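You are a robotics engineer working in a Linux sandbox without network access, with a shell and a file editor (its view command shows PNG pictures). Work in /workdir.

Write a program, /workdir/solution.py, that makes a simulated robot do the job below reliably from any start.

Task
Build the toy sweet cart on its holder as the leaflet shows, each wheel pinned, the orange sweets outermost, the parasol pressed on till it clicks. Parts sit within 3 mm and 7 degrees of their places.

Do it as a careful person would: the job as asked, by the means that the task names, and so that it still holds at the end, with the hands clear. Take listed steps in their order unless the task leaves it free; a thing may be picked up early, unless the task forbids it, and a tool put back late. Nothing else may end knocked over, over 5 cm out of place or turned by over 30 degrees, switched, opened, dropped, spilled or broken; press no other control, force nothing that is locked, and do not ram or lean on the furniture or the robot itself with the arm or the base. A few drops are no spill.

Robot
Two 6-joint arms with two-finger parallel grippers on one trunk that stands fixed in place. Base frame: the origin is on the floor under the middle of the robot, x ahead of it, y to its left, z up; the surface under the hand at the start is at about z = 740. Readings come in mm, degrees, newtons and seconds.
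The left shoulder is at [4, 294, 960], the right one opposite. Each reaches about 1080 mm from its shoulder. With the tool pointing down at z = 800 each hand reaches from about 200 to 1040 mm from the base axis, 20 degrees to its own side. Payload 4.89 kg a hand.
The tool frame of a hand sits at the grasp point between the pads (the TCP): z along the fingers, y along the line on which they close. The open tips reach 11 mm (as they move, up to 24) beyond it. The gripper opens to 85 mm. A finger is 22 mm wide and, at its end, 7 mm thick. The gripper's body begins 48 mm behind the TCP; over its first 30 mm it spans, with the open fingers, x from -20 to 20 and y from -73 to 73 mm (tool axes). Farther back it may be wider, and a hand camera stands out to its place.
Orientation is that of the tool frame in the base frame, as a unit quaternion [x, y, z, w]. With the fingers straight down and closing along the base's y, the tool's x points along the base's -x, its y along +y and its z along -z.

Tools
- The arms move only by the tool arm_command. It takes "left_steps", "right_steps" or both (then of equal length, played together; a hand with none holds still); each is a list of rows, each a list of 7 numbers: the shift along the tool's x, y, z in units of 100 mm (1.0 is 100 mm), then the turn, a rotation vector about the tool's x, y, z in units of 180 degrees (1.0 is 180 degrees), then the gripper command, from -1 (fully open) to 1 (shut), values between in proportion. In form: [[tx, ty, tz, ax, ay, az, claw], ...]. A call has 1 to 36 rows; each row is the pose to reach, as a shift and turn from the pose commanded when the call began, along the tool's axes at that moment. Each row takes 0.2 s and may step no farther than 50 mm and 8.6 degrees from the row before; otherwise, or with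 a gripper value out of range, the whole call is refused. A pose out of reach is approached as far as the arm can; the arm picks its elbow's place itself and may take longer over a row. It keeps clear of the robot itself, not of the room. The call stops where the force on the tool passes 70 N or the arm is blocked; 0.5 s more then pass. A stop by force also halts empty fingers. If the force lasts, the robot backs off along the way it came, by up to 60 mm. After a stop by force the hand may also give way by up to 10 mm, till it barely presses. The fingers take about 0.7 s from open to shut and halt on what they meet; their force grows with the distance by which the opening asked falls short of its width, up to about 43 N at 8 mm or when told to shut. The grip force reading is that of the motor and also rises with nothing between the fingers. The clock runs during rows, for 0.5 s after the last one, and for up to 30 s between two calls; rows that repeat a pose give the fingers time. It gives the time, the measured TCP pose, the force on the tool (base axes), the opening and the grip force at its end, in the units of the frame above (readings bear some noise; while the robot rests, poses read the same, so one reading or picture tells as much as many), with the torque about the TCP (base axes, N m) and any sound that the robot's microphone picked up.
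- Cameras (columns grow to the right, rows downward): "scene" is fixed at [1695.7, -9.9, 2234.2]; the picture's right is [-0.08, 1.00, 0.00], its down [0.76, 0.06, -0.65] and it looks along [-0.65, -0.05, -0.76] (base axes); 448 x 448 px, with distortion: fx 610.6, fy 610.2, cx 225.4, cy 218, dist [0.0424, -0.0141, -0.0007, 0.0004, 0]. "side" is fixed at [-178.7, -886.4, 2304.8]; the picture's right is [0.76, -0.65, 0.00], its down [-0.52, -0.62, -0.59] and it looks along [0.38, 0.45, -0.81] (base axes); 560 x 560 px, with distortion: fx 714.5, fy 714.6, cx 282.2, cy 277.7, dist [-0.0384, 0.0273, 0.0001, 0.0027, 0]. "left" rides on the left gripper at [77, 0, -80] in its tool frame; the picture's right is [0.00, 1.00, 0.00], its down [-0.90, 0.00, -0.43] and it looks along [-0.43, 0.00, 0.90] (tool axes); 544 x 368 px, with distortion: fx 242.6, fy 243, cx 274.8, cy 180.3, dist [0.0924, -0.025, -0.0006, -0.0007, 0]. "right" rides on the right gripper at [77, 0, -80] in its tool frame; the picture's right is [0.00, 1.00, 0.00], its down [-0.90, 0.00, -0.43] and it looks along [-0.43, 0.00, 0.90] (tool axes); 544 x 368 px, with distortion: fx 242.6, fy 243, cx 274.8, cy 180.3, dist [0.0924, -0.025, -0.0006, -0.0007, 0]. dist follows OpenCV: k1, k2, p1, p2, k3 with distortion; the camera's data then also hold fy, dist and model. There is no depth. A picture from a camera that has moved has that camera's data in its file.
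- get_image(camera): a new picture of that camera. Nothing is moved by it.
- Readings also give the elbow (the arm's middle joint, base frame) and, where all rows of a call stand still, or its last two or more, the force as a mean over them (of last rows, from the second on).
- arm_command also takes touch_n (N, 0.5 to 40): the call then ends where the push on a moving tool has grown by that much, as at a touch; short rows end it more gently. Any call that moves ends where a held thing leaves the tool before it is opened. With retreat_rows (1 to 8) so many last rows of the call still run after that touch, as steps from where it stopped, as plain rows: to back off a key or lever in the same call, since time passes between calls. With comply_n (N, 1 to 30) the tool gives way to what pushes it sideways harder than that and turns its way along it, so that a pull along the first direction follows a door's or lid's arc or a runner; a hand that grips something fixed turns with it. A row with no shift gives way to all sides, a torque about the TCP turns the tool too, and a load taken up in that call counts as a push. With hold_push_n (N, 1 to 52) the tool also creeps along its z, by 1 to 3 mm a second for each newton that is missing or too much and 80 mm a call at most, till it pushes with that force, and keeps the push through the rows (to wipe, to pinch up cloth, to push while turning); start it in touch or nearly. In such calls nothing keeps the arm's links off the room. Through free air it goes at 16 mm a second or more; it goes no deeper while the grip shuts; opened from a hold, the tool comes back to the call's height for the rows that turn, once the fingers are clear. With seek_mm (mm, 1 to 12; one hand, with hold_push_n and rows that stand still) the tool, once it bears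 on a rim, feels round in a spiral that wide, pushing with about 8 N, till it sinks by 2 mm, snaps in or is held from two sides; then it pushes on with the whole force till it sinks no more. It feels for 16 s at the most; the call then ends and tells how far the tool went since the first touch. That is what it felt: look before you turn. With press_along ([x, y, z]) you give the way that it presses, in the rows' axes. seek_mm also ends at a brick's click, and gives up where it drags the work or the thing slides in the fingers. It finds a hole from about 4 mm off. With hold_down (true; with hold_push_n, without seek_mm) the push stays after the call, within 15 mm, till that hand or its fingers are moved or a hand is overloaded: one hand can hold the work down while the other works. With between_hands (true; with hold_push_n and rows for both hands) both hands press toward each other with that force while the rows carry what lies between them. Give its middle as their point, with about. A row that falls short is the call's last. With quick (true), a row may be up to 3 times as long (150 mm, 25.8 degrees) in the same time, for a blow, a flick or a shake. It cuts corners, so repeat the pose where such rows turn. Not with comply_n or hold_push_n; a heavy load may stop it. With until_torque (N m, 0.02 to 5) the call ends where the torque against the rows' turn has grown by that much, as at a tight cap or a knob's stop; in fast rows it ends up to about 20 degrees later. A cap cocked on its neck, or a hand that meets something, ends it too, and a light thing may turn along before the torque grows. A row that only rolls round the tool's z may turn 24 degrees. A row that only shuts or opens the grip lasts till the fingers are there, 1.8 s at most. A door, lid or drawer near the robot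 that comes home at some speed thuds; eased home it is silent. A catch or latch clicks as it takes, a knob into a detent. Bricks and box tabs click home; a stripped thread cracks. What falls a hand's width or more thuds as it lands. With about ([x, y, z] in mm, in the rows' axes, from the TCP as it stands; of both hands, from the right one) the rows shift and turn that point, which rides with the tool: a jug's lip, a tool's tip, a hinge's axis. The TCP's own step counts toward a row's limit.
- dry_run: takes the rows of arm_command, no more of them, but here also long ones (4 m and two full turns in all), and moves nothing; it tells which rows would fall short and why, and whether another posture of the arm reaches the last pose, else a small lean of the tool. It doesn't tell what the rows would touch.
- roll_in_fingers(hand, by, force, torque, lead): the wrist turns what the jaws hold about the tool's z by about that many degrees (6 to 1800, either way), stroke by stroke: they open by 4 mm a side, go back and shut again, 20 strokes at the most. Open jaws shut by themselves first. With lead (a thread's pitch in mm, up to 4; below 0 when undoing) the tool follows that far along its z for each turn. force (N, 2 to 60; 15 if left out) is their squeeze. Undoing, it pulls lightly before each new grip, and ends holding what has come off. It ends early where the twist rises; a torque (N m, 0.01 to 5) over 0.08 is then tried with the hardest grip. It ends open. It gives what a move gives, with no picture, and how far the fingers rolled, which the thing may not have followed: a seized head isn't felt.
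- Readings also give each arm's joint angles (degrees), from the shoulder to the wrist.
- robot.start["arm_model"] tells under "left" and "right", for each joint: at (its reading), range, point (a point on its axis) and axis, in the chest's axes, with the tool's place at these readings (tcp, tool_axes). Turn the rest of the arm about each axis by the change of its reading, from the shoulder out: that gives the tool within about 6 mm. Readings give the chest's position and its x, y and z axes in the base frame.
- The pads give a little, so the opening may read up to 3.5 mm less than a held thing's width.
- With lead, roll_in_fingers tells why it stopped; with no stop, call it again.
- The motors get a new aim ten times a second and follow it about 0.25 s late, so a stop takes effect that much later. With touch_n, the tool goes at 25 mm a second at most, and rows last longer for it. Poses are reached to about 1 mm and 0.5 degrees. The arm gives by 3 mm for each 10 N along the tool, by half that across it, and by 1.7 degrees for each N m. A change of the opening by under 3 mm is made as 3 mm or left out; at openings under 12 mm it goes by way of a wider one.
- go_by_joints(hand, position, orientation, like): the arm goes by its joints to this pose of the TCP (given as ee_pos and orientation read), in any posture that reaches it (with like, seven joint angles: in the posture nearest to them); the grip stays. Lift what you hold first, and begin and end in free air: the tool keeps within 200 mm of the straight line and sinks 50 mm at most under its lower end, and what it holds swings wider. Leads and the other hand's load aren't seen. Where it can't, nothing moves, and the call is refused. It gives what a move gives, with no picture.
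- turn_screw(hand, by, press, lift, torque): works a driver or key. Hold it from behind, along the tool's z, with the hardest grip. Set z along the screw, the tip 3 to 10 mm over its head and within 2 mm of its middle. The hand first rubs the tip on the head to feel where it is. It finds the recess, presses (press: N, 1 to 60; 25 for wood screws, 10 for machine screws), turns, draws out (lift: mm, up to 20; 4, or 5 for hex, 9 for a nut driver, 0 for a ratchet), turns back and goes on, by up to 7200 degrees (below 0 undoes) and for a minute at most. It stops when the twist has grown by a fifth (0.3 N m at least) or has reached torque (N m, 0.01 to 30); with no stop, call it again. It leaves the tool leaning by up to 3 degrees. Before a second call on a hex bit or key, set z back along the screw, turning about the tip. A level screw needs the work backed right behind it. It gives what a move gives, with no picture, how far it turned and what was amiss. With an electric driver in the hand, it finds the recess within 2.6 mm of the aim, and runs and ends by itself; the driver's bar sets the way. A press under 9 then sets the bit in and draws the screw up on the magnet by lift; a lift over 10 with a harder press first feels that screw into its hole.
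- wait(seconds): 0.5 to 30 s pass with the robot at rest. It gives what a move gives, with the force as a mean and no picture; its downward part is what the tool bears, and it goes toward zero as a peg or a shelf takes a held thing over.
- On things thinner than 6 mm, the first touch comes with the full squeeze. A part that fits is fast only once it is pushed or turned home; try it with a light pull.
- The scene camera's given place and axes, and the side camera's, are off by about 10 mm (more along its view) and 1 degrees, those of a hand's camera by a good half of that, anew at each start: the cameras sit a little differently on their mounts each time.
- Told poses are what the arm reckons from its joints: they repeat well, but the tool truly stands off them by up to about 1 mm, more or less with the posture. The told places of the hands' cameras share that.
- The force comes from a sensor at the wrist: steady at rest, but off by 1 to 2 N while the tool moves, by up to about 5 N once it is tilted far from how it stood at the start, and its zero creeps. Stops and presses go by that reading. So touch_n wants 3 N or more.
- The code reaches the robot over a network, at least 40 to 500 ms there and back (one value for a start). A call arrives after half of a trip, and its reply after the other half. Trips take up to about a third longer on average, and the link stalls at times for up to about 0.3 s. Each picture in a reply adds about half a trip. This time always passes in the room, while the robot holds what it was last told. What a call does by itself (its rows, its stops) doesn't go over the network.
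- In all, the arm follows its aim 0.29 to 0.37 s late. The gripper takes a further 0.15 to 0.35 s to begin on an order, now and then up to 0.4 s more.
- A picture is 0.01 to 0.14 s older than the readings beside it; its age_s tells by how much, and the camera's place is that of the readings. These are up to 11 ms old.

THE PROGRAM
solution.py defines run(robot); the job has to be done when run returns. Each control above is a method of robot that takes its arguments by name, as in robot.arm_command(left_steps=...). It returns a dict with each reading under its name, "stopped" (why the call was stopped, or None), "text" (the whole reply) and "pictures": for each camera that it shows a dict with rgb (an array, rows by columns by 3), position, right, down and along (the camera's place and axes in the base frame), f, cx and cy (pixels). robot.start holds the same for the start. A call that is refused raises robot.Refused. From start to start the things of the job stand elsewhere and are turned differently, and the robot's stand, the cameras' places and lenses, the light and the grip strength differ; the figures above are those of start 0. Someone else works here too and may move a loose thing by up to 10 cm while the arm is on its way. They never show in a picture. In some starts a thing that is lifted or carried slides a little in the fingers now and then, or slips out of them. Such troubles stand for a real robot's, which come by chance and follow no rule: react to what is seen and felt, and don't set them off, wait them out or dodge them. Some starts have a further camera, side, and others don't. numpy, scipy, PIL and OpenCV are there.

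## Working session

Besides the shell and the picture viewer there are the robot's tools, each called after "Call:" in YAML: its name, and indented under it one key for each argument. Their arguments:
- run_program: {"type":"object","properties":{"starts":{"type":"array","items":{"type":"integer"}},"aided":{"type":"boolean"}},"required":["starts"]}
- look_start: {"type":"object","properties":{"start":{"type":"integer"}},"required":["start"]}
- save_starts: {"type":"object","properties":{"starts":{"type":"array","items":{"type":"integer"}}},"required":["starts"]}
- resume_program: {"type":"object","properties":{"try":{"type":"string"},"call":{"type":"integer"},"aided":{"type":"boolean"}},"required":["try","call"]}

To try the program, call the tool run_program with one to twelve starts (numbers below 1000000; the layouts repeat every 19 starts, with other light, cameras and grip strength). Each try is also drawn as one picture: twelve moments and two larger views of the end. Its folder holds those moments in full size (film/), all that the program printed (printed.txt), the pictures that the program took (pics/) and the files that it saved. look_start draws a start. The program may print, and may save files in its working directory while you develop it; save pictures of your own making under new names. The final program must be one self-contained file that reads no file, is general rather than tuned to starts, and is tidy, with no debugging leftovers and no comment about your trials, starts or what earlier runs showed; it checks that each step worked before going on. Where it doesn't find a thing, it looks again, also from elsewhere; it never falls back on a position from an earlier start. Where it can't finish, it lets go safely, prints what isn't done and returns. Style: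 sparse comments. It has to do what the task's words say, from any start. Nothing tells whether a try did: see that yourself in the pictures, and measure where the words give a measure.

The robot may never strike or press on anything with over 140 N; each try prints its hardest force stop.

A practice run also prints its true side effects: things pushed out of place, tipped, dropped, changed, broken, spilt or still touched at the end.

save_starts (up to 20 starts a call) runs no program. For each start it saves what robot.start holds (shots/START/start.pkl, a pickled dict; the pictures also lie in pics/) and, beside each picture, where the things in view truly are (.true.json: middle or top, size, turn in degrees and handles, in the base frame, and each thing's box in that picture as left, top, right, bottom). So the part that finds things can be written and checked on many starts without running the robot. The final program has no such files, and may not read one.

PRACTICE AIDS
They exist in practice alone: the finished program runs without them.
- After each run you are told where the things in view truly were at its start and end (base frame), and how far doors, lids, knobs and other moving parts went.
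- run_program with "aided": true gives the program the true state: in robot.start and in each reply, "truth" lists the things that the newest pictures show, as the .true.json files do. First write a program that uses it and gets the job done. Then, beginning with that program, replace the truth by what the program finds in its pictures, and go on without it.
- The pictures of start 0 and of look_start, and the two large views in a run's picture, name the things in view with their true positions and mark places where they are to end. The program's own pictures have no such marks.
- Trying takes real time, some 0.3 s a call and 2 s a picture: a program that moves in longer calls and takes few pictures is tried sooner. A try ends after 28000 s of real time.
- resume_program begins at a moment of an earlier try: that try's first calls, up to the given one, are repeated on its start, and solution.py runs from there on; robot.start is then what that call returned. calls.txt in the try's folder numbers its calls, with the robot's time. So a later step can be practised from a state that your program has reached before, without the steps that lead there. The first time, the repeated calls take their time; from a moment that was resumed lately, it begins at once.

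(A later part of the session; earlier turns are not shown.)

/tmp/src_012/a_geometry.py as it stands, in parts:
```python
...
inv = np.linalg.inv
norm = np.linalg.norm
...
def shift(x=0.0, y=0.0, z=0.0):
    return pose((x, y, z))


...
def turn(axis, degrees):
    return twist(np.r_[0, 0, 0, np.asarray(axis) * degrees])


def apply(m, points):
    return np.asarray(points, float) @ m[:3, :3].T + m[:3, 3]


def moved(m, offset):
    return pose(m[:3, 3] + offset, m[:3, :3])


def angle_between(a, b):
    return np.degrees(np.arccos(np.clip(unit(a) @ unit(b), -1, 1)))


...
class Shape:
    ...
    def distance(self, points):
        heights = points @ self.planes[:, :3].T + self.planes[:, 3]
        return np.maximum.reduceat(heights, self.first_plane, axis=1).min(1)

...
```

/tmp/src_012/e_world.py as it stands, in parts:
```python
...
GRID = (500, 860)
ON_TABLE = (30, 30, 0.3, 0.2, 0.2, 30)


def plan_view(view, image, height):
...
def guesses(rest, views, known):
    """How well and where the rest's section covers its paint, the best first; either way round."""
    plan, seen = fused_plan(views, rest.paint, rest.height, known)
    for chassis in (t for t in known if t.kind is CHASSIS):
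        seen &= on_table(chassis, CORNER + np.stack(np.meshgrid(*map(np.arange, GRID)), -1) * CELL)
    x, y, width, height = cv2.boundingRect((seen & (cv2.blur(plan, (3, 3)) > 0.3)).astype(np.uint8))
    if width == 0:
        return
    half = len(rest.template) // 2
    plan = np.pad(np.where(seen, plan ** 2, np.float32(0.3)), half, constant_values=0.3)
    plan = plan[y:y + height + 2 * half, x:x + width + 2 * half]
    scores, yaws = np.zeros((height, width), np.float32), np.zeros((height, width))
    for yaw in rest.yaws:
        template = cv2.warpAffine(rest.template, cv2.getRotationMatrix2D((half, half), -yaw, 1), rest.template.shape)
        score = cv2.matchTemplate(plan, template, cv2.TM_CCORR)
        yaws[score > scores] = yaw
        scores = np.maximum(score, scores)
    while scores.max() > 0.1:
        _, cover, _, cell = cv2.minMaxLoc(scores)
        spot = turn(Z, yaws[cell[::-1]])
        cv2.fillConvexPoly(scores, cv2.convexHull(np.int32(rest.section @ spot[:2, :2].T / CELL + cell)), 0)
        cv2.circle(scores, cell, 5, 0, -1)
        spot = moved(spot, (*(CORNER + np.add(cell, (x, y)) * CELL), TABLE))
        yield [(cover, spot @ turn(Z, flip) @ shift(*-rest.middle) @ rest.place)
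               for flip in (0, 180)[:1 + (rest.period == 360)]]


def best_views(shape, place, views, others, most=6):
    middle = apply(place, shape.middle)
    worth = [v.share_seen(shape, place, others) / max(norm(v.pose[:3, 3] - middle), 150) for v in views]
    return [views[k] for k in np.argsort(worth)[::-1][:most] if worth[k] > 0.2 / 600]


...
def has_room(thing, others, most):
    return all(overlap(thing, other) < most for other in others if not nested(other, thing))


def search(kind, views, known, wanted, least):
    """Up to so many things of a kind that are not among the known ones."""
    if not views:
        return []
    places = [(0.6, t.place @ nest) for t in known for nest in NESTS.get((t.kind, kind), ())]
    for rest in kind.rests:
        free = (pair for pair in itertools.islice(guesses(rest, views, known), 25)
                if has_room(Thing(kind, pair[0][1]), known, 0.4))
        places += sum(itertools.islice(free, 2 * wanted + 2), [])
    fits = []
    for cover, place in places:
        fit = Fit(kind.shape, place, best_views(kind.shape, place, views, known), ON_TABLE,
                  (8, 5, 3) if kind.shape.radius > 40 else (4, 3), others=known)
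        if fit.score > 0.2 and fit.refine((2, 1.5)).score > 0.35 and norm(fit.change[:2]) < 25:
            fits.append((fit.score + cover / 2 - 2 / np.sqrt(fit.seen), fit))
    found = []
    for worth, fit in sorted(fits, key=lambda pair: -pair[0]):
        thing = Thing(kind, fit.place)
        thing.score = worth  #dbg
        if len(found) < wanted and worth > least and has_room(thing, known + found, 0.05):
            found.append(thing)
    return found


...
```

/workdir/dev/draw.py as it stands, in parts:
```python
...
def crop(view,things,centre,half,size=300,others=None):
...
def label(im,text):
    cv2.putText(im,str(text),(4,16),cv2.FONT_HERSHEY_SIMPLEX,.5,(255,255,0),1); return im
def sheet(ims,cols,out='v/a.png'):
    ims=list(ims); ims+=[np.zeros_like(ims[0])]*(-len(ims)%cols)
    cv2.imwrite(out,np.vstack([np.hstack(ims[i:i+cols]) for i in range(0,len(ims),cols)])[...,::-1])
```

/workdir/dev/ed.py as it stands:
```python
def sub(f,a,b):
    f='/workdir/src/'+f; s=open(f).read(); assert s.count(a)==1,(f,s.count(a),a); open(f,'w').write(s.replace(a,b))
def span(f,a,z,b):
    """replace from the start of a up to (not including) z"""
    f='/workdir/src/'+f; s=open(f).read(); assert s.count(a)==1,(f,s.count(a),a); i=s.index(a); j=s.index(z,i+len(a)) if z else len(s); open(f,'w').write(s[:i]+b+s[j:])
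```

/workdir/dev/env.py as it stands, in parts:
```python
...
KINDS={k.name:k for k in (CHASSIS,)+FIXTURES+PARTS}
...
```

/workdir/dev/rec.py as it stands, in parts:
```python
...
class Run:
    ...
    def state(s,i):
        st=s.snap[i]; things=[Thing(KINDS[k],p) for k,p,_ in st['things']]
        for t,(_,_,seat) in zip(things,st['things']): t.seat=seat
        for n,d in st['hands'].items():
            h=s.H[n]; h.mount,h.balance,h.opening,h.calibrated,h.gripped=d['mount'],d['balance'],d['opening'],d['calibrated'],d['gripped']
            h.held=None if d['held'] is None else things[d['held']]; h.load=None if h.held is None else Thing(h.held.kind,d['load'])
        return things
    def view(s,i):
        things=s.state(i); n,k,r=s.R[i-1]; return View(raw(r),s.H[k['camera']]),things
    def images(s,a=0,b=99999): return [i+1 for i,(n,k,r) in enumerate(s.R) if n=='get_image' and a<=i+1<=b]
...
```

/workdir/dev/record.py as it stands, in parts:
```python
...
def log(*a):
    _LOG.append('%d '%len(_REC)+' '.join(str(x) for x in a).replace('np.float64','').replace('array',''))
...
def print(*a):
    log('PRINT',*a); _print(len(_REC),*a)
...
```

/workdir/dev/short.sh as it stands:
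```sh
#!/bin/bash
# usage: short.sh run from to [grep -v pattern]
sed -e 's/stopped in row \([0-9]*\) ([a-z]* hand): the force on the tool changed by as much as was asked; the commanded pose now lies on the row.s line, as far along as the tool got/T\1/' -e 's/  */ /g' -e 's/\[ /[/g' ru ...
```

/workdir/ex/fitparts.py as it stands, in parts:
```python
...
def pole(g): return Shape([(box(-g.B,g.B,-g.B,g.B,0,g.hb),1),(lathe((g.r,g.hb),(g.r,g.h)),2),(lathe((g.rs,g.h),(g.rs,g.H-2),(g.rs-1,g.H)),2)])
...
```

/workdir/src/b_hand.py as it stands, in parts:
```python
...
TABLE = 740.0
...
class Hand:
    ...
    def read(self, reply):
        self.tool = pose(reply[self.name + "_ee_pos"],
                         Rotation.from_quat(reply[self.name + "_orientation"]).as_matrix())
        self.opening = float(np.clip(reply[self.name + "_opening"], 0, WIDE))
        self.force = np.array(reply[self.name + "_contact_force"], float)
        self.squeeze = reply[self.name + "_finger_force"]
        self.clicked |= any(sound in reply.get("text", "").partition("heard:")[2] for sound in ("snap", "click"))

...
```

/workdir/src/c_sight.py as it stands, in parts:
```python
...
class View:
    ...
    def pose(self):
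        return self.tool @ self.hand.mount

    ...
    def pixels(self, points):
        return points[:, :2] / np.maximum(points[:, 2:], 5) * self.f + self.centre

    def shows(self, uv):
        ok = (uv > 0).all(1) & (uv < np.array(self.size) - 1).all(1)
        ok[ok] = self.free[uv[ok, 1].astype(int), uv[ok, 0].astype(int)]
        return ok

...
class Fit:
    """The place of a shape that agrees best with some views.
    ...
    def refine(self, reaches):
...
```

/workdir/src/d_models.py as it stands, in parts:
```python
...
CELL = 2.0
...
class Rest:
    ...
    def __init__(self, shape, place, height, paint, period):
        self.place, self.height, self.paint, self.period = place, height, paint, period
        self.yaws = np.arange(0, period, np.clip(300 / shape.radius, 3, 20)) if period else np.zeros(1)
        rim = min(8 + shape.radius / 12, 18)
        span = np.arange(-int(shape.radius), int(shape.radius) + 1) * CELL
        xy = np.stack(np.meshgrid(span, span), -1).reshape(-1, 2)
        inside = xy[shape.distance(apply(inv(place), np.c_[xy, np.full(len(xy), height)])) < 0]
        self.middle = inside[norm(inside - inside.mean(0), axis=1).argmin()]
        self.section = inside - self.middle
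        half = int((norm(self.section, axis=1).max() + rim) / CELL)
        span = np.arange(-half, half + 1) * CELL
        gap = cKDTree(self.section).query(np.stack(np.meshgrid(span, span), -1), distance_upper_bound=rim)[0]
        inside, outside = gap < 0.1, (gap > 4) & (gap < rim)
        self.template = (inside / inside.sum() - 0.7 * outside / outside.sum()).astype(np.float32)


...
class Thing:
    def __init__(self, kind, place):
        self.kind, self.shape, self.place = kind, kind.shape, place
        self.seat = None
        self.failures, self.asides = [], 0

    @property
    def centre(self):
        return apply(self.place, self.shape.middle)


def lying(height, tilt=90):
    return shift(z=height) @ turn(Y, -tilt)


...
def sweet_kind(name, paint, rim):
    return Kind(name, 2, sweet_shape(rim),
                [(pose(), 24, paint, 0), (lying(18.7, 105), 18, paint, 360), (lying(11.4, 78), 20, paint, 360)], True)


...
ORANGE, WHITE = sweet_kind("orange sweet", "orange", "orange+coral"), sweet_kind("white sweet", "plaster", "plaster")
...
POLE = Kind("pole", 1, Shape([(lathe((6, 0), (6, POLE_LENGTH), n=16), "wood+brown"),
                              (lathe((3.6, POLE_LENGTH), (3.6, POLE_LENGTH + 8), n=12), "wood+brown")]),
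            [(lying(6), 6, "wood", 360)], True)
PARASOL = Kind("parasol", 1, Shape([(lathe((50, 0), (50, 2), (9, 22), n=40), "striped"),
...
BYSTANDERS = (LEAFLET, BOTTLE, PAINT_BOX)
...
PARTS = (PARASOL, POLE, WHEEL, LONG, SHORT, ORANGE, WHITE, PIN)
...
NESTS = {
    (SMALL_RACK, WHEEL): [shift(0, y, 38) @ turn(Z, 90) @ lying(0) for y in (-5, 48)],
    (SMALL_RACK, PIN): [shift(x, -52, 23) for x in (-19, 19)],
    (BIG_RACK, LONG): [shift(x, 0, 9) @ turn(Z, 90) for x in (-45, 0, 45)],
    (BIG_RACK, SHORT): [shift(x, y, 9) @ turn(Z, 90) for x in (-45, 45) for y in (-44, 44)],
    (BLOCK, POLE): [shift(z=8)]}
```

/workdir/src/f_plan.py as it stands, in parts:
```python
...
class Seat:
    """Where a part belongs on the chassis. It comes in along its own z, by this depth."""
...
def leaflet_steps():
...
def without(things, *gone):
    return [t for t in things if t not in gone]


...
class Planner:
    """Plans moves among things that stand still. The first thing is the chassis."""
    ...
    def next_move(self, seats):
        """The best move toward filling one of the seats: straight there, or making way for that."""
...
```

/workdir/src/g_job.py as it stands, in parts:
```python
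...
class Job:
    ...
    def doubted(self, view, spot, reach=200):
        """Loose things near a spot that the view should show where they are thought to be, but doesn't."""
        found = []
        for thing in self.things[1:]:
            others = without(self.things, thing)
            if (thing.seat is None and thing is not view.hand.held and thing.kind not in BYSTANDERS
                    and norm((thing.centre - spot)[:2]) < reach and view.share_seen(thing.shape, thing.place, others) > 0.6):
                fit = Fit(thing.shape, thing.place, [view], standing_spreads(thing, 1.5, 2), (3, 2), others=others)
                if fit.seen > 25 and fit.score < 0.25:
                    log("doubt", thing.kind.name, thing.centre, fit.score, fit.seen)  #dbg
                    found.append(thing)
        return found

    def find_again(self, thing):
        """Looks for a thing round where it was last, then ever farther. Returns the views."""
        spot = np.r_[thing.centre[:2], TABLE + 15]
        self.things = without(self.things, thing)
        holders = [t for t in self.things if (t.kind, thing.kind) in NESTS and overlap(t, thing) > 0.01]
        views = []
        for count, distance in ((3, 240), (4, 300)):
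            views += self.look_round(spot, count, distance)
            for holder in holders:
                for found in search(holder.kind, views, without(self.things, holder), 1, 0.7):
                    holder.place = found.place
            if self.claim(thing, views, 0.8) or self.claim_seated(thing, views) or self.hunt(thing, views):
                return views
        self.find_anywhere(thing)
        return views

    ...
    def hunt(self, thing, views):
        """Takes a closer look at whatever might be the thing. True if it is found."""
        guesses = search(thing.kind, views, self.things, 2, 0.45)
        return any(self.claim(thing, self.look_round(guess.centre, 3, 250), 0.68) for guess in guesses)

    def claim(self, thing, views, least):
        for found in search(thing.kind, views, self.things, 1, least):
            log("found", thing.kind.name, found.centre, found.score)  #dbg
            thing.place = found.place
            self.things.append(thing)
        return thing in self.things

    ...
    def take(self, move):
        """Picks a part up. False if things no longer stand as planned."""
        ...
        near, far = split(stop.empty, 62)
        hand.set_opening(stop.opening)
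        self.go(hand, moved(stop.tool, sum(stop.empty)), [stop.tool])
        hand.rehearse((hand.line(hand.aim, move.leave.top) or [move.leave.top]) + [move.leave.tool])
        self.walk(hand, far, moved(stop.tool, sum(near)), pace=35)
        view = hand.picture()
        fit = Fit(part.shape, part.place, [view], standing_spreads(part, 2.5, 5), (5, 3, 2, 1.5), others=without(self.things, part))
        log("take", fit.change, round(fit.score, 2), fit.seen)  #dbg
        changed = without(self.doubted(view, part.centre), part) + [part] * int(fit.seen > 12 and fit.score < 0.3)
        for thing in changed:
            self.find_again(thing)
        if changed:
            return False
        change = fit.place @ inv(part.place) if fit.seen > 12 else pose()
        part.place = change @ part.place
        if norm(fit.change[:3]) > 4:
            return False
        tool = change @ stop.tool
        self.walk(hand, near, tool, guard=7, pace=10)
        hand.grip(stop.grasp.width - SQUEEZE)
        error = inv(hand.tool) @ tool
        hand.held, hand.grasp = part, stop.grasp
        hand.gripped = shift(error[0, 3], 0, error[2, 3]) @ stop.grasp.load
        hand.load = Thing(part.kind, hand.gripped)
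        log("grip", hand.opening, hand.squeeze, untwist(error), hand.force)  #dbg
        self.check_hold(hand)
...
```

```bash
cd /workdir && export OMP_NUM_THREADS=1 OPENBLAS_NUM_THREADS=1 && cat > dev/t_po.py <<'E'
exec(open('/workdir/dev/rec.py').read())
ims=[]
r=Run('015_start49'); c=np.array([548,-385,790.])
th0=r.state(511); pole=[t for t in th0 if t.kind is POLE][0]; pole=Thing(POLE,pole.place)
for j in r.images(470,580):
    v,th=r.view(j); q=apply(inv(v.pose),c)
    if q[2]>30 and norm(q)<450 and v.shows(v.pixels(q[None]))[0]:
        f=Fit(POLE.shape,pole.place,[v],(1,1,.5,.3,.3,.01),(3,2),others=[t for t in th if t.kind is not POLE])
        ims.append(label(crop(v,[pole],c,110,300,[t for t in th if t.kind is not POLE]),f'{j} {f.score:.2f} {f.seen}'))
sheet(ims[:15],5)
E
python3 dev/t_po.py
```

```text
(no output)
```

View /workdir/v/a.png

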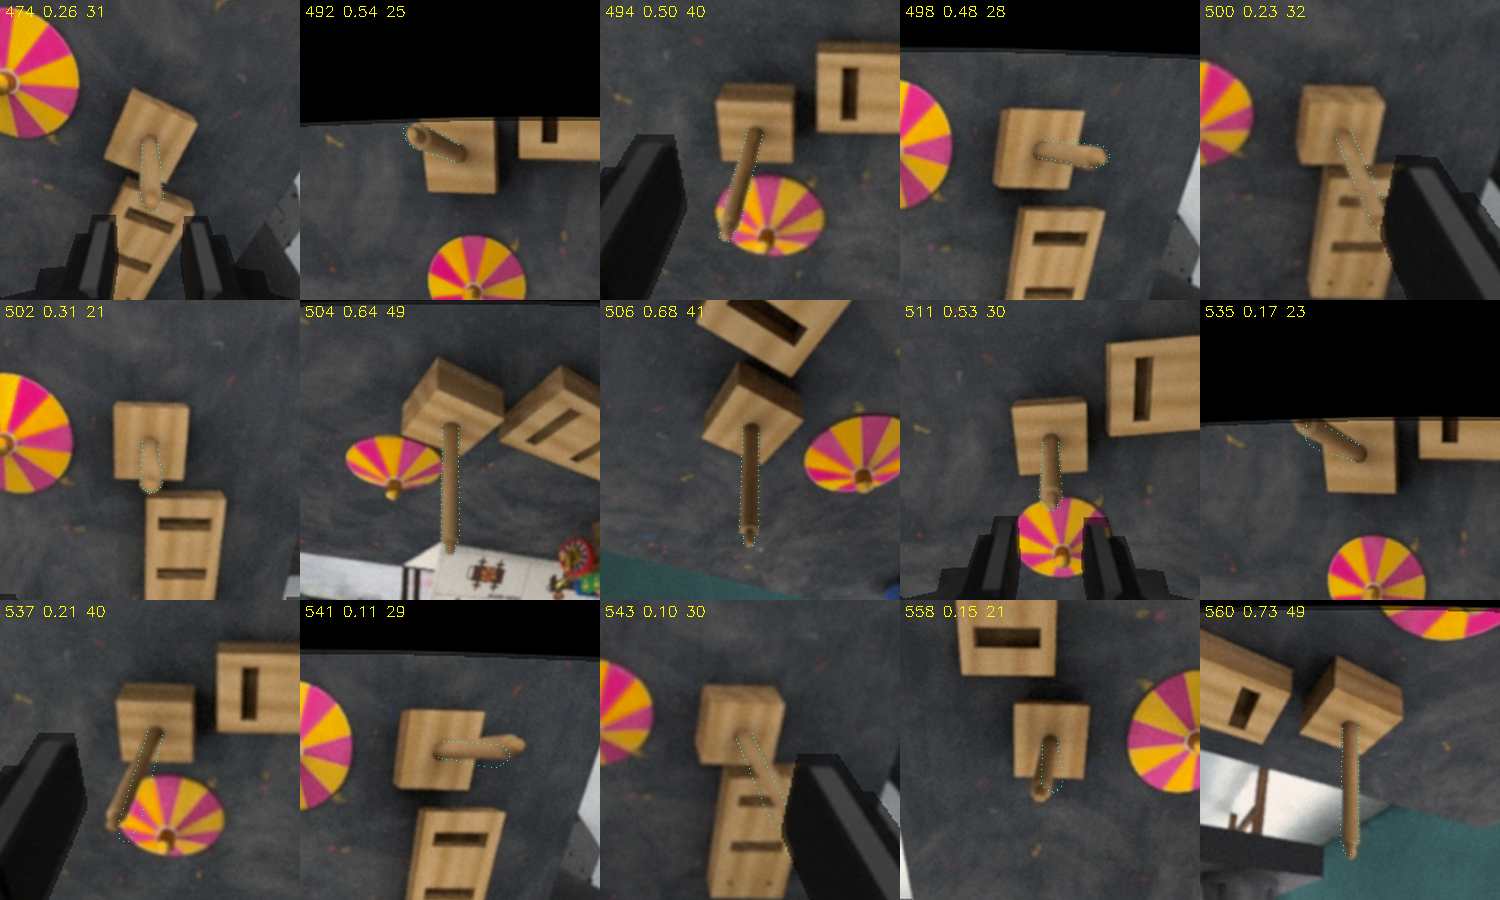

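```bash
cd /workdir && export OMP_NUM_THREADS=1 OPENBLAS_NUM_THREADS=1 && cat dev/t_find2.py dev/par.sh && python3 - <<'E'
exec(open('dev/ed.py').read())
sub('d_models.py','''[(pose(), 24, paint, 0), (lying(18.7, 105), 18, paint, 360), (lying(11.4, 78), 20, paint, 360)], True)''',
'''[(pose(), 24, paint, 0), (lying(18.7, 105), 18, rim, 360), (lying(11.4, 78), 20, rim, 360)], True)''')
sub('d_models.py','''            [(lying(6), 6, "wood", 360)], True)''','''            [(lying(6), 6, "wood", 360), (pose(), 50, "wood+brown", 0)], True)''')
sub('d_models.py','''        self.failures, self.asides = [], 0
''','''        self.failures, self.asides = [], 0
        self.checked = False
''')
sub('e_world.py','''ON_TABLE = (30, 30, 0.3, 0.2, 0.2, 30)
''','''ON_TABLE = (30, 30, 0.3, 0.2, 0.2, 30)
ASKEW = (10, 10, 6, 8, 8, 15)
''')
span('e_world.py','def search(kind','    found = []\n    for worth','''def search(kind, views, known, wanted, least, askew=False):
    """Up to so many things of a kind that are not among the known ones. Askew ones lean on something."""
    if not views:
        return []
    places = [(0.6, t.place @ nest) for t in known for nest in NESTS.get((t.kind, kind), ())]
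    for rest in kind.rests:
        free = (pair for pair in itertools.islice(guesses(rest, views, known), 25)
                if has_room(Thing(kind, pair[0][1]), known, 0.4))
        places += sum(itertools.islice(free, 2 * wanted + 2), [])
    fits = []
    for cover, place in places:
        good = best_views(kind.shape, place, views, known)
        fit = Fit(kind.shape, place, good, ON_TABLE, (8, 5, 3) if kind.shape.radius > 40 else (4, 3), others=known)
        if fit.score > 0.2:
            fit.refine((2, 1.5))
        if askew and len(good) > 1 and fit.score > 0.1:
            free = Fit(kind.shape, fit.place, good, ASKEW, (8, 5, 3, 2, 1.5), others=known)
            if free.score > fit.score + 0.17 and apply(free.place, kind.shape.points)[:, 2].min() > TABLE - 1.5:
                fit = free
        if fit.score > 0.35 and norm((fit.place - place)[:2, 3]) < 25 + kind.shape.radius / 2:
            fits.append((fit.score + cover / 2 - 2 / np.sqrt(fit.seen), fit))
''')
E
grep -n "found = \[\]" -A3 src/e_world.py; cat dev/ed.py
```

```text
exec(open('/workdir/dev/rec.py').read())
def survey_from(name):
    if isinstance(name,int): H,V,cart=loaded(name); return V,cart,name
    r=Run(name); end=int([l for l in open(f'runs/{name}/log.txt') if ' leaflet [' in l][0].split()[0])
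    th=r.state(min(k for k in r.snap if k>end)); V=[]
    for i in r.images(0,end):
        n,k,rep=r.R[i-1]; h=r.H[k['camera']]; h.opening=85; V.append(View(raw(rep),h)); V[-1].i=i
    return V,th[0],int(name.split('start')[1])%19
if __name__=='__main__':
  names=eval(sys.argv[1]) if sys.argv[1][0] in '[r' else sorted(os.path.basename(p) for p in glob.glob('runs/'+sys.argv[1]) if os.path.exists(p+'/snap.pkl'))
  if len(sys.argv)>2: names=list(names)[int(sys.argv[2])::2]
  for name in names:
    V,cart,lay=survey_from(name); W=world_of(lay); known=[cart]; t0=time.time(); line=[]
    for kind in FIXTURES+PARTS:
        f=search(kind,V,known,kind.count+1,least=.25)
        d=[min(norm(w.centre-th.centre) for w in W if w.kind is kind) for th in f]
        good=[t.score for t,e in zip(f,d) if e<9]; bad=[t.score for t,e in zip(f,d) if e>=9]
        if len(good)<kind.count or min(good)<.75 or max(bad,default=0)>.5: line.append('%s %s | %s'%(kind.name,np.round(good,2),np.round(bad,2)))
        known+=[t for t in f[:kind.count] if t.score>.6]
    print(name,'; '.join(line),round(time.time()-t0),flush=True)
#!/bin/bash
export OMP_NUM_THREADS=1 OPENBLAS_NUM_THREADS=1
python3 "$@" 0 > /tmp/p0.txt 2>&1 & python3 "$@" 1 > /tmp/p1.txt 2>&1; wait; cat /tmp/p0.txt /tmp/p1.txt
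115:    found = []
116-    for worth, fit in sorted(fits, key=lambda pair: -pair[0]):
117-        thing = Thing(kind, fit.place)
118-        thing.score = worth  #dbg
def sub(f,a,b):
    f='/workdir/src/'+f; s=open(f).read(); assert s.count(a)==1,(f,s.count(a),a); open(f,'w').write(s.replace(a,b))
def span(f,a,z,b):
    """replace from the start of a up to (not including) z"""
    f='/workdir/src/'+f; s=open(f).read(); assert s.count(a)==1,(f,s.count(a),a); i=s.index(a); j=s.index(z,i+len(a)) if z else len(s); open(f,'w').write(s[:i]+b+s[j:])
```

```bash
cd /workdir && export OMP_NUM_THREADS=1 OPENBLAS_NUM_THREADS=1 && python3 - <<'E'
exec(open('dev/ed.py').read())
sub('e_world.py','''norm((fit.place - place)[:2, 3]) < 25 + kind.shape.radius / 2:''','''norm(Thing(kind, fit.place).centre - Thing(kind, place).centre) < 25:''')
sub('g_job.py','''        spot = np.r_[thing.centre[:2], TABLE + 15]
        self.things = without(self.things, thing)
''','''        spot = np.r_[thing.centre[:2], TABLE + 15]
        self.things = without(self.things, thing)
        while any(t.shape.distance(apply(inv(t.place), [spot]))[0] < 0 for t in self.things):
            spot[2] += 8
''')
sub('g_job.py','''search(thing.kind, views, self.things, 2, 0.45)''','''search(thing.kind, views, self.things, 2, 0.45, thing.kind in PARTS)''')
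sub('g_job.py','''search(thing.kind, views, self.things, 1, least):''','''search(thing.kind, views, self.things, 1, least, thing.kind in PARTS):''')
sub('g_job.py','''            log("found", thing.kind.name, found.centre, found.score)  #dbg
            thing.place = found.place
''','''            log("found", thing.kind.name, found.centre, found.score, angle_between(found.place[:3, 2], Z))  #dbg
            thing.checked, thing.place = norm(found.centre - thing.centre) < 4, found.place
''')
sub('g_job.py','''            if (thing.seat is None and thing is not view.hand.held and thing.kind not in BYSTANDERS
''','''            if (thing.seat is None and thing is not view.hand.held and thing.kind not in BYSTANDERS and not thing.checked
''')
sub('g_job.py','''        changed = without(self.doubted(view, part.centre), part) + [part] * int(fit.seen > 12 and fit.score < 0.3)
''','''        faint = fit.seen > 12 and fit.score < 0.3
        changed = without(self.doubted(view, part.centre), part) + [part] * int(faint and not part.checked)
''')
sub('g_job.py','''        change = fit.place @ inv(part.place) if fit.seen > 12 else pose()
        part.place = change @ part.place
        if norm(fit.change[:3]) > 4:
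            return False
''','''        for thing in self.things:
            thing.checked = False
        change = fit.place @ inv(part.place) if fit.seen > 12 and not faint else pose()
        part.place = change @ part.place
        if norm(fit.change[:3]) > 4 and not faint:
            return False
''')
E
cat > dev/t_sw.py <<'E'
exec(open('/workdir/dev/rec.py').read())
CASES=[('015_start54',403,ORANGE,(748,-169,753),105),('015_start54',731,WHITE,(534,62,756),78),('015_start55',410,ORANGE,(406,-166,753),105),('015_start48',691,ORANGE,(776,158,756),78),('015_start50',65,WHITE,(812,-145,753),105),
('015_start49',530,POLE,(548,-385,810),0),('015_start50',595,POLE,(700,-280,800),0)]
for run,i,kind,c,tilt in CASES:
    r=Run(run); V=[]
    for j in r.images(i,i+60):
        v,th=r.view(j); q=apply(inv(v.pose),np.array(c,float))
        if q[2]>30 and norm(q)<430 and v.shows(v.pixels(q[None]))[0]: V.append(v)
    others=[t for t in th if (norm(t.centre-c)>25 or kind is POLE) and (t.kind is not kind or kind is not POLE)]
    for t in others:
        if t.seat is not None: t.seat=Seat(t.kind,pose(),1); t.seat.part=t
    for W in (V[:2],V[:3],V[3:6],V):
        t0=time.time(); F=search(kind,W,others,2,0.3,True)
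        print(run,len(W),[(round(float(t.score),2),t.centre-c,round(angle_between(t.place[:3,2],Z))) for t in F],round(time.time()-t0,1))
    F=search(kind,V,others,1,0.3,True)
    for h in r.H.values(): h.held=h.load=None
    seats=[s for s in sum(leaflet_steps(),[]) if s.kind is kind]
    others=[t for t in others if t.kind is not kind]
    t0=time.time(); m=Planner(list(r.H.values()),others+F).next_move(seats) if F else None
    if m: print('  move',m.part is F[0],m.seat is not None,m.take.grasp.true,m.take.grasp.rest,round(angle_between(m.take.tool[:3,2],-Z)),round(angle_between(m.leave.tool[:3,2],-Z)),round(time.time()-t0,1))
E
python3 dev/t_sw.py
```

```text
015_start54 2 [(0.74, array([0.11, 0.33, 0.06]), 106)] 0.3
015_start54 3 [] 0.3
015_start54 3 [(0.52, array([ 13.95, 214.55,  14.4 ]), 100)] 0.5
015_start54 15 [(0.62, array([-2.69,  2.07,  2.1 ]), 78), (0.51, array([-143.33,  325.14,    2.82]), 78)] 1.0
  move True True True 0 23 55 0.2
015_start54 2 [(1.26, array([ 0.27, -0.21,  0.26]), 78), (0.37, array([461.12, 405.79,  -0.19]), 78)] 0.3
015_start54 3 [(1.3, array([ 0.22, -0.05,  0.13]), 78), (0.4, array([470.32, 416.85,  -2.87]), 105)] 0.4
015_start54 3 [(1.25, array([0.17, 0.44, 0.09]), 78)] 0.3
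015_start54 10 [(1.35, array([0.27, 0.21, 0.1 ]), 78), (0.54, array([ 603.84, -229.12,   -0.17]), 78)] 0.8
  move False False True 0 0 0 1.4
015_start55 2 [(0.99, array([-1.13, -0.12, -0.43]), 106), (0.53, array([253.33, 145.29,   0.22]), 105)] 0.3
015_start55 3 [(0.53, array([253.33, 145.29,   0.22]), 105), (0.47, array([ 2.66, -1.71,  3.57]), 89)] 0.5
015_start55 3 [] 0.4
015_start55 12 [] 1.1
015_start48 2 [(0.8, array([0.47, 0.87, 0.91]), 79)] 0.4
015_start48 3 [(0.75, array([0.61, 0.91, 0.62]), 80)] 0.5
015_start48 3 [(1.12, array([0.73, 1.22, 0.34]), 78)] 0.6
015_start48 19 [(1.14, array([0.74, 1.08, 0.37]), 78)] 1.4
  move True False False 1 6 37 1.1
015_start50 2 [(1.23, array([ 0.47, -0.23,  0.75]), 103), (0.5, array([370.47, 497.11,   2.82]), 78)] 0.3
015_start50 3 [(1.26, array([ 0.65, -0.3 ,  0.6 ]), 104), (0.42, array([221.96, 507.23,   0.2 ]), 105)] 0.3
015_start50 3 [(1.34, array([ 1.13, -0.15,  0.71]), 105)] 0.3
015_start50 9 [(0.5, array([370.47, 497.11,   2.82]), 78), (0.42, array([221.96, 507.23,   0.2 ]), 105)] 0.4
  move True False False 1 49 46 0.9
015_start49 2 [(0.57, array([-3.6 , -3.13, -3.06]), 6)] 0.2
015_start49 3 [(0.45, array([-5.76, -4.77, -1.95]), 0), (0.32, array([242.48, 504.33, -64.  ]), 90)] 0.3
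015_start49 3 [(0.6, array([-4.41, -3.25, -1.96]), 0), (0.57, array([-18.61, -11.49,  -9.93]), 0)] 0.3
015_start49 10 [(0.72, array([-6.6 , -4.54, -1.83]), 1), (0.46, array([240.5 , 553.48, -64.01]), 90)] 0.6
  move True True True 1 1 0 1.7
015_start50 2 [(1.01, array([36.34, 12.75,  0.01]), 0), (0.43, array([ 206.79, -345.7 ,  -54.  ]), 90)] 0.2
015_start50 3 [(1.07, array([36.41, 12.71, -0.13]), 0), (0.43, array([ 206.79, -345.7 ,  -54.  ]), 90)] 0.3
015_start50 3 [(0.97, array([37.06, 12.87, -0.1 ]), 0), (0.69, array([503.79, 660.63,   0.05]), 0)] 0.4
015_start50 11 [(1.13, array([36.7 , 12.86, -0.31]), 0), (0.7, array([170.3 , 555.49, -54.02]), 90)] 0.5
  move True True True 1 0 0 0.4
```

```bash
cd /workdir && export OMP_NUM_THREADS=1 OPENBLAS_NUM_THREADS=1 && cat > dev/t_po.py <<'E'
exec(open('/workdir/dev/rec.py').read())
ims=[]
r=Run('015_start49'); c=np.array([548,-385,800.])
th0=r.state(511); pole=[t for t in th0 if t.kind is POLE][0]; pole=Thing(POLE,pole.place)
V=[]
for j in r.images(530,720):
    v,th=r.view(j); q=apply(inv(v.pose),c)
    if q[2]>30 and norm(q)<330 and v.shows(v.pixels(q[None]))[0]: V.append(v); v.j=j
oth=[t for t in th if t.kind is not POLE]
V=V[:10]
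for dz in (0,8,16):
  for sp in (ASKEW,(10,10,15,8,8,15)):
    f=Fit(POLE.shape,moved(pole.place,dz*Z),V,sp,(8,5,3,2,1.5),others=oth)
    print(dz,f.score,f.seen,f.change,f.place[:3,3]-pole.place[:3,3],angle_between(f.place[:3,2],Z))
for v in V: ims.append(label(crop(v,[Thing(POLE,f.place)],c,90,300,oth),v.j))
sheet(ims[:15],5)
E
python3 dev/t_po.py
```

```text
0 0.6267686004986912 378 [ -3.06  -2.14  -0.57   4.2   -3.11 -14.18] [ 0.69  1.76 -0.31] 5.313969536068069
0 0.6210016858295798 378 [ -3.03  -2.11  -0.55   4.06  -3.31 -12.3 ] [ 0.86  1.69 -0.29] 5.3457605979445555
8 0.6233398027357693 379 [ -3.05  -2.12  -8.57   4.26  -3.07 -14.76] [ 0.68  1.82 -0.31] 5.329628262845257
8 0.6278336530880438 379 [ -3.07  -2.13  -8.59   4.21  -3.1  -14.53] [ 0.69  1.77 -0.33] 5.31630710890093
16 0.6271614049404169 380 [ -3.04  -2.18 -16.59   4.28  -3.07 -14.22] [ 0.69  1.81 -0.33] 5.359234124410415
16 0.6253595651338715 378 [ -3.04  -2.19 -16.6    4.3   -3.08 -13.9 ] [ 0.69  1.83 -0.33] 5.381380180120566
```

View /workdir/v/a.png

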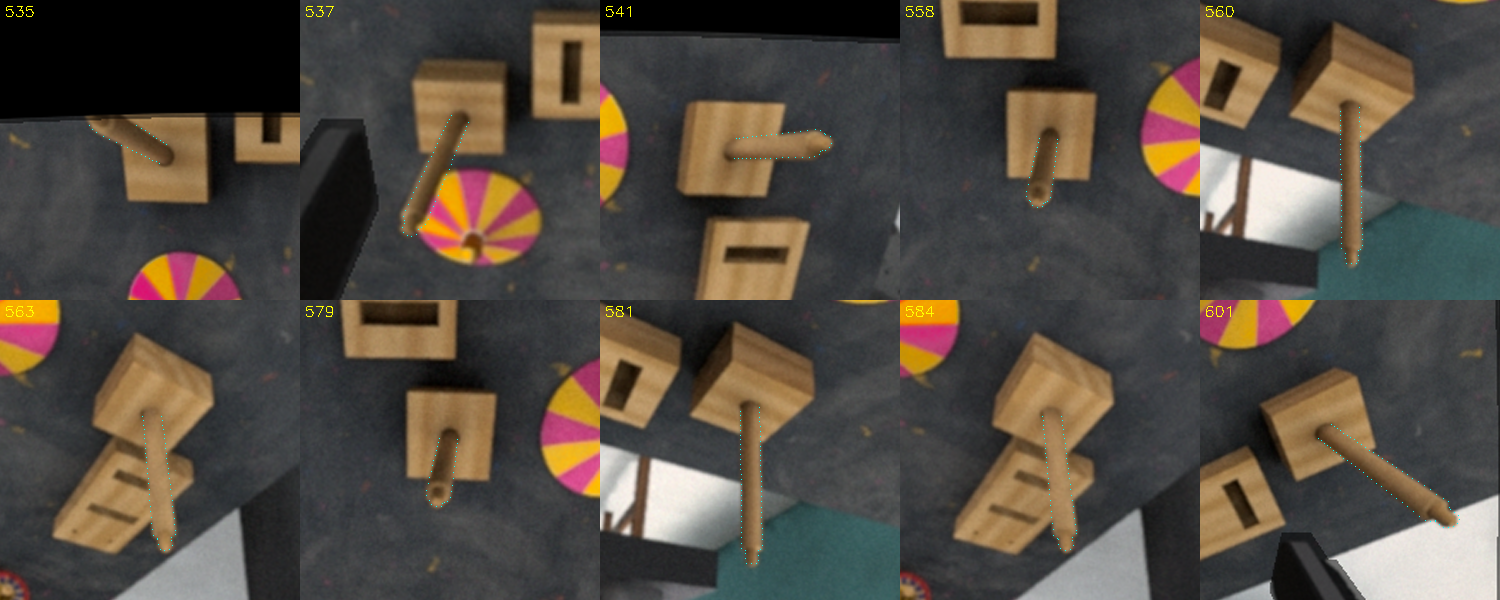

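```bash
cd /workdir && export OMP_NUM_THREADS=1 OPENBLAS_NUM_THREADS=1 && python3 - <<'E'
exec(open('dev/ed.py').read())
sub('e_world.py','''            if free.score > fit.score + 0.17 and apply(free.place, kind.shape.points)[:, 2].min() > TABLE - 1.5:
''','''            if (free.score - fit.score) * np.sqrt(free.seen) > 1 and apply(free.place, kind.shape.points)[:, 2].min() > TABLE - 1.5:
''')
sub('e_world.py','''        yield [(cover, spot @ turn(Z, flip) @ shift(*-rest.middle) @ rest.place)
               for flip in (0, 180)[:1 + (rest.period == 360)]]
''','''        yield [(cover, spot @ turn(Z, flip) @ shift(*-rest.middle) @ rest.place) for flip in rest.flips]
''')
sub('e_world.py','the best first; either way round.','the best first, in each way round that looks alike.')
sub('d_models.py','''        half = int((norm(self.section, axis=1).max() + rim) / CELL)
''','''        stubby = shape.radius < 30 and np.ptp(inside, axis=0).min() > 20
        self.flips = range(0, 360, 45 if stubby else 180) if period == 360 else [0]
        half = int((norm(self.section, axis=1).max() + rim) / CELL)
''')
E
python3 - <<'E'
exec(open('/workdir/dev/rec.py').read())
for k in KINDS.values(): print(k.name,round(k.shape.radius),[len(r.flips) for r in k.rests])
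E
python3 dev/t_sw.py
```

```text
chassis 131 [2]
leaflet 276 [2]
bottle 137 [1]
paint box 106 [1]
big rack 104 [2]
small rack 80 [2]
block 42 [1]
parasol 54 [1]
pole 60 [2, 1]
wheel 28 [1, 1]
long board 76 [1, 2, 2]
short board 33 [1, 2, 2]
orange sweet 24 [1, 8, 8]
white sweet 24 [1, 8, 8]
pin 16 [2, 1]
015_start54 2 [(1.01, array([0.13, 0.33, 0.08]), 106)] 1.0
015_start54 3 [(0.97, array([0.11, 0.32, 0.  ]), 106), (0.31, array([ 28.15, 258.39,   2.82]), 78)] 0.9
015_start54 3 [(1.0, array([ 0.3 ,  0.2 , -0.09]), 105), (0.57, array([ 13.89, 214.45,  14.35]), 101)] 1.3
015_start54 15 [(1.09, array([0.09, 0.43, 0.08]), 106), (0.51, array([-143.35,  325.37,    2.82]), 78)] 2.7
  move False False True 0 0 0 1.5
015_start54 2 [(1.26, array([ 0.27, -0.21,  0.26]), 78), (0.45, array([444.65, 385.94,  -0.19]), 78)] 0.8
015_start54 3 [(1.3, array([ 0.2 , -0.13,  0.23]), 78), (0.51, array([458.96, 421.74,  -2.89]), 105)] 1.0
015_start54 3 [(1.25, array([0.17, 0.44, 0.09]), 78)] 0.7
015_start54 10 [(1.35, array([0.26, 0.18, 0.15]), 78), (0.56, array([ 583.35, -230.31,    4.14]), 100)] 2.1
  move False False True 0 0 0 1.4
015_start55 2 [(0.99, array([-1.13, -0.12, -0.43]), 106), (0.53, array([253.33, 145.29,   0.22]), 105)] 0.9
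015_start55 3 [(1.04, array([-0.88, -0.3 ,  0.01]), 106), (0.53, array([253.33, 145.29,   0.22]), 105)] 1.2
015_start55 3 [(0.89, array([-0.85, -0.18, -0.5 ]), 105)] 1.0
015_start55 12 [(1.06, array([-0.91, -0.33, -0.06]), 105)] 2.8
  move False False True 0 0 0 2.7
015_start48 2 [(1.04, array([0.62, 0.88, 0.7 ]), 78)] 1.1
015_start48 3 [(1.06, array([0.62, 0.94, 0.57]), 78)] 1.5
015_start48 3 [(1.13, array([0.78, 1.22, 0.31]), 78)] 1.6
015_start48 19 [(1.14, array([0.74, 1.08, 0.37]), 78)] 3.5
  move True False False 1 6 37 1.0
015_start50 2 [(1.23, array([ 0.47, -0.23,  0.75]), 103), (0.54, array([385.34, 511.11,   2.83]), 78)] 0.7
015_start50 3 [(1.27, array([ 0.67, -0.29,  0.56]), 104), (0.44, array([222.52, 506.47,   0.2 ]), 105)] 0.8
015_start50 3 [(1.34, array([ 1.06, -0.2 ,  0.87]), 105)] 0.7
015_start50 9 [(0.54, array([385.34, 511.11,   2.83]), 78), (0.44, array([222.52, 506.47,   0.2 ]), 105)] 0.6
  move True False False 1 49 46 1.0
015_start49 2 [(0.57, array([-3.6 , -3.13, -3.06]), 6)] 0.2
015_start49 3 [(0.57, array([-3.13, -2.18, -2.66]), 6), (0.32, array([242.48, 504.33, -64.  ]), 90)] 0.3
015_start49 3 [(0.7, array([-2.98, -2.06, -0.67]), 5), (0.57, array([-18.61, -11.49,  -9.93]), 0)] 0.3
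015_start49 10 [(0.83, array([-3.15, -2.26, -1.61]), 6), (0.46, array([240.5 , 553.48, -64.01]), 90)] 0.6
  move True True True 1 6 0 0.4
015_start50 2 [(1.01, array([36.34, 12.75,  0.01]), 0), (0.43, array([ 206.79, -345.7 ,  -54.  ]), 90)] 0.2
015_start50 3 [(1.07, array([36.41, 12.71, -0.13]), 0), (0.43, array([ 206.79, -345.7 ,  -54.  ]), 90)] 0.3
015_start50 3 [(0.97, array([37.06, 12.87, -0.1 ]), 0), (0.69, array([503.79, 660.63,   0.05]), 0)] 0.4
015_start50 11 [(1.13, array([36.7 , 12.86, -0.31]), 0), (0.7, array([170.3 , 555.49, -54.02]), 90)] 0.5
  move True True True 1 0 0 0.4
```

```bash
cd /workdir && export OMP_NUM_THREADS=1 OPENBLAS_NUM_THREADS=1 && python3 - <<'E'
exec(open('dev/ed.py').read())
sub('e_world.py','places = [(0.6, t.place @ nest)','places = [(0.85, t.place @ nest)')
E
time dev/par.sh dev/t_find2.py "01[235]_*"
```

```text
012_start19 bottle [] | [0.8] 17
012_start25 bottle [0.74] | []; pole [0.98] | [0.67]; white sweet [1.29 1.24] | [0.57] 17
012_start28 leaflet [] | [1.1]; bottle [] | [0.83]; short board [1.21 1.18] | [0.59]; white sweet [1.33 1.31] | [0.55] 18
012_start31 bottle [] | [0.74]; pole [0.97] | [0.88]; white sweet [1.26 1.23] | [0.61] 19
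012_start34 bottle [] | [0.84]; white sweet [1.33 1.22] | [0.57] 19
012_start37 white sweet [1.29 1.2 ] | [0.55] 19
013_start38 bottle [0.72] | []; wheel [0.88 0.86 0.78 0.67] | []; short board [0.87] | [0.37] 19
013_start40 pole [1.08] | [0.77]; white sweet [1.33 1.29] | [0.56] 18
013_start42 bottle [0.74] | [] 19
013_start44 bottle [0.75] | [] 18
015_start47 leaflet [] | [1.11 0.39]; bottle [0.74] | []; pole [0.94] | [0.52]; white sweet [1.31 1.29] | [0.53] 18
015_start49 bottle [] | [0.76]; white sweet [1.26 1.11] | [0.68] 19
015_start51 short board [1.07 0.99] | [0.55]; white sweet [1.25 1.24] | [0.56] 19
015_start54 leaflet [] | [1.08] 19
012_start20 bottle [0.71] | []; pole [1.04] | [0.72]; short board [1.08 1.06] | [0.64]; white sweet [1.33 1.31] | [0.58] 17
012_start27 pole [1.08] | [0.8]; white sweet [1.3  1.12] | [0.54] 28
012_start29 bottle [] | [0.79]; short board [1.   0.98] | [0.57]; white sweet [1.35 1.26] | [0.54] 19
012_start33 bottle [0.75] | [] 21
012_start35 leaflet [] | [1.09]; bottle [] | [0.85]; short board [1.01 0.99] | [0.61]; white sweet [1.35 1.34] | [0.61] 18
012_start45 bottle [] | [0.79]; short board [1.03 1.01] | [0.72]; white sweet [1.36 1.33] | [0.67] 19
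013_start39 bottle [0.65] | []; white sweet [1.21 1.13] | [0.58] 18
013_start41 bottle [] | [0.71]; white sweet [1.31 1.26] | [0.57] 20
013_start43 bottle [0.75] | []; white sweet [1.29 1.22] | [0.55] 18
013_start46  19
015_start48 bottle [] | [0.91]; short board [0.99 0.94] | [0.72]; white sweet [1.29 1.24] | [0.61] 19
015_start50 bottle [] | [0.88]; short board [1.06 1.04] | [0.6]; white sweet [1.34 1.26] | [0.6] 20
015_start53 bottle [] | [0.8]; white sweet [1.33 1.19] | [0.6] 21
015_start55 bottle [0.73] | []; pole [0.99] | [0.87]; white sweet [1.3  1.27] | [0.53] 18
real	4m46.929s
user	9m11.578s
sys	0m1.830s
```

```bash
cd /workdir && dev/short.sh 015_start48 1215 1300 "chassis|load" | head -70
```

```text
1215 line [1.37 -0.92 -0.47 -0.16 0.04 -0. ]
1217 poke [0. 0.01 -4. ] 32.0 [-0.3 0.3 0.9] [25.22 1.41 -20.03 -0.12 -0.18 -0.01]
1219 poke [2. -0.01 0. ] 33.41 [-1.8 0.5 -1.3] [24.38 1.87 -22.87 0.45 0.22 0.15]
1221 line [2.35 -1.08 -0.28 -0.48 -0.24 -0. ]
1223 line [-0.54 -0.33 -0.32 -0.42 0.32 0. ]
1225 poke [-2. 0.01 0. ] 22.49 [0. 0.8 -1.4] [16.72 -0.64 -15.09 0.13 0.08 0.06]
1226 push 8 22.39 [-0.3 0.6 -0.7] [15.77 -1.79 -15.91 0.13 0.08 0.06]
1227 push 12 20.59 [0.4 -3.2 -1.1] [15.13 -2.07 -14. -0.24 0.04 -0.4 ]
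1228 push 12 -2.01 [1.2 4.1 -0.4] [-1.56 -2.26 1.27 -0.22 0.03 0.3 ]
1231 seated wheel 1 [-0.91 -0.88 3.93 -0.33 -0.03 0.02] 0.8 181
1238 seated wheel 3 [-0.49 -0.23 3.51 -0.26 0.88 0.15] 0.81 439
1238 seated wheel 3 [-0.46 -0.22 3.54 -0.3 0.89 1.01] 0.82 437
1238 PRINT The wheel isn't in its seat.
1238 MOVE wheel left seat [58. 69. 55.] [58. 66. 55.] 11 12
1243 take [-1.06 0.36 -0.39 -0.18 0.01 0.19] 0.87 139
1245 grip 55.7 18.0 [0.15 -0.01 -0.33 -0.11 -0.08 -0.12] [1.4 1.3 0.4]
1251 line [0.59 -1.87 -1.03 0.17 -0.1 0. ]
1253 poke [0. -0. 0.] 0.36 [-0.3 1.1 -0.9] [0.3 0.15 -0.32 -0.01 0.09 0.21]
1256 seated wheel 1 [-0.01 -0.18 0.39 0.28 0.62 -0.13] 0.86 138
1256 MOVE pin left seat [-176. 77. 5.] [-58. 86. 61.] 52 38
1262 take [-0.68 -0.05 0.13 -0.01 0.02 -0.86] 0.89 65
1264 grip 12.0 18.4 [0.41 -1.15 -0.53 0.01 -0.17 -0.05] [0.4 1. 0.2]
1270 line [-0.79 0.62 0.67 -0.11 0.04 -0. ]
1272 poke [0. -0. 0.] -1.37 [0. 0.1 0.1] [1.05 -0.05 0.92 0.12 -0.02 -0.09]
1275 seated pin 1 [0.46 -0.45 0.05 0.25 0.04 -0.02] 0.55 46
1275 MOVE pin right seat [-119. -93. 6.] [-58. -85. 61.] 52 38
1283 take [0.49 -0.72 -0.01 -0. 0.01 0.11] 0.9 59
1285 grip 12.0 16.5 [-0.49 0.21 -0.09 0.26 -0.11 0.11] [3.6 0.5 1.3]
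1291 line [0.83 -1.02 0.91 -0.16 -0.21 0. ]
1293 poke [0. 0. 0.] -0.29 [-0.1 -0.5 2.5] [0.24 0.24 0.19 0.24 -0.52 -0.19]
1296 seated pin 1 [-0.25 0.09 0.03 0.31 -0.07 -0. ] 0.6 44
1296 MOVE pin right seat [-102. -363. 5.] [58. -86. 61.] 38 52
```

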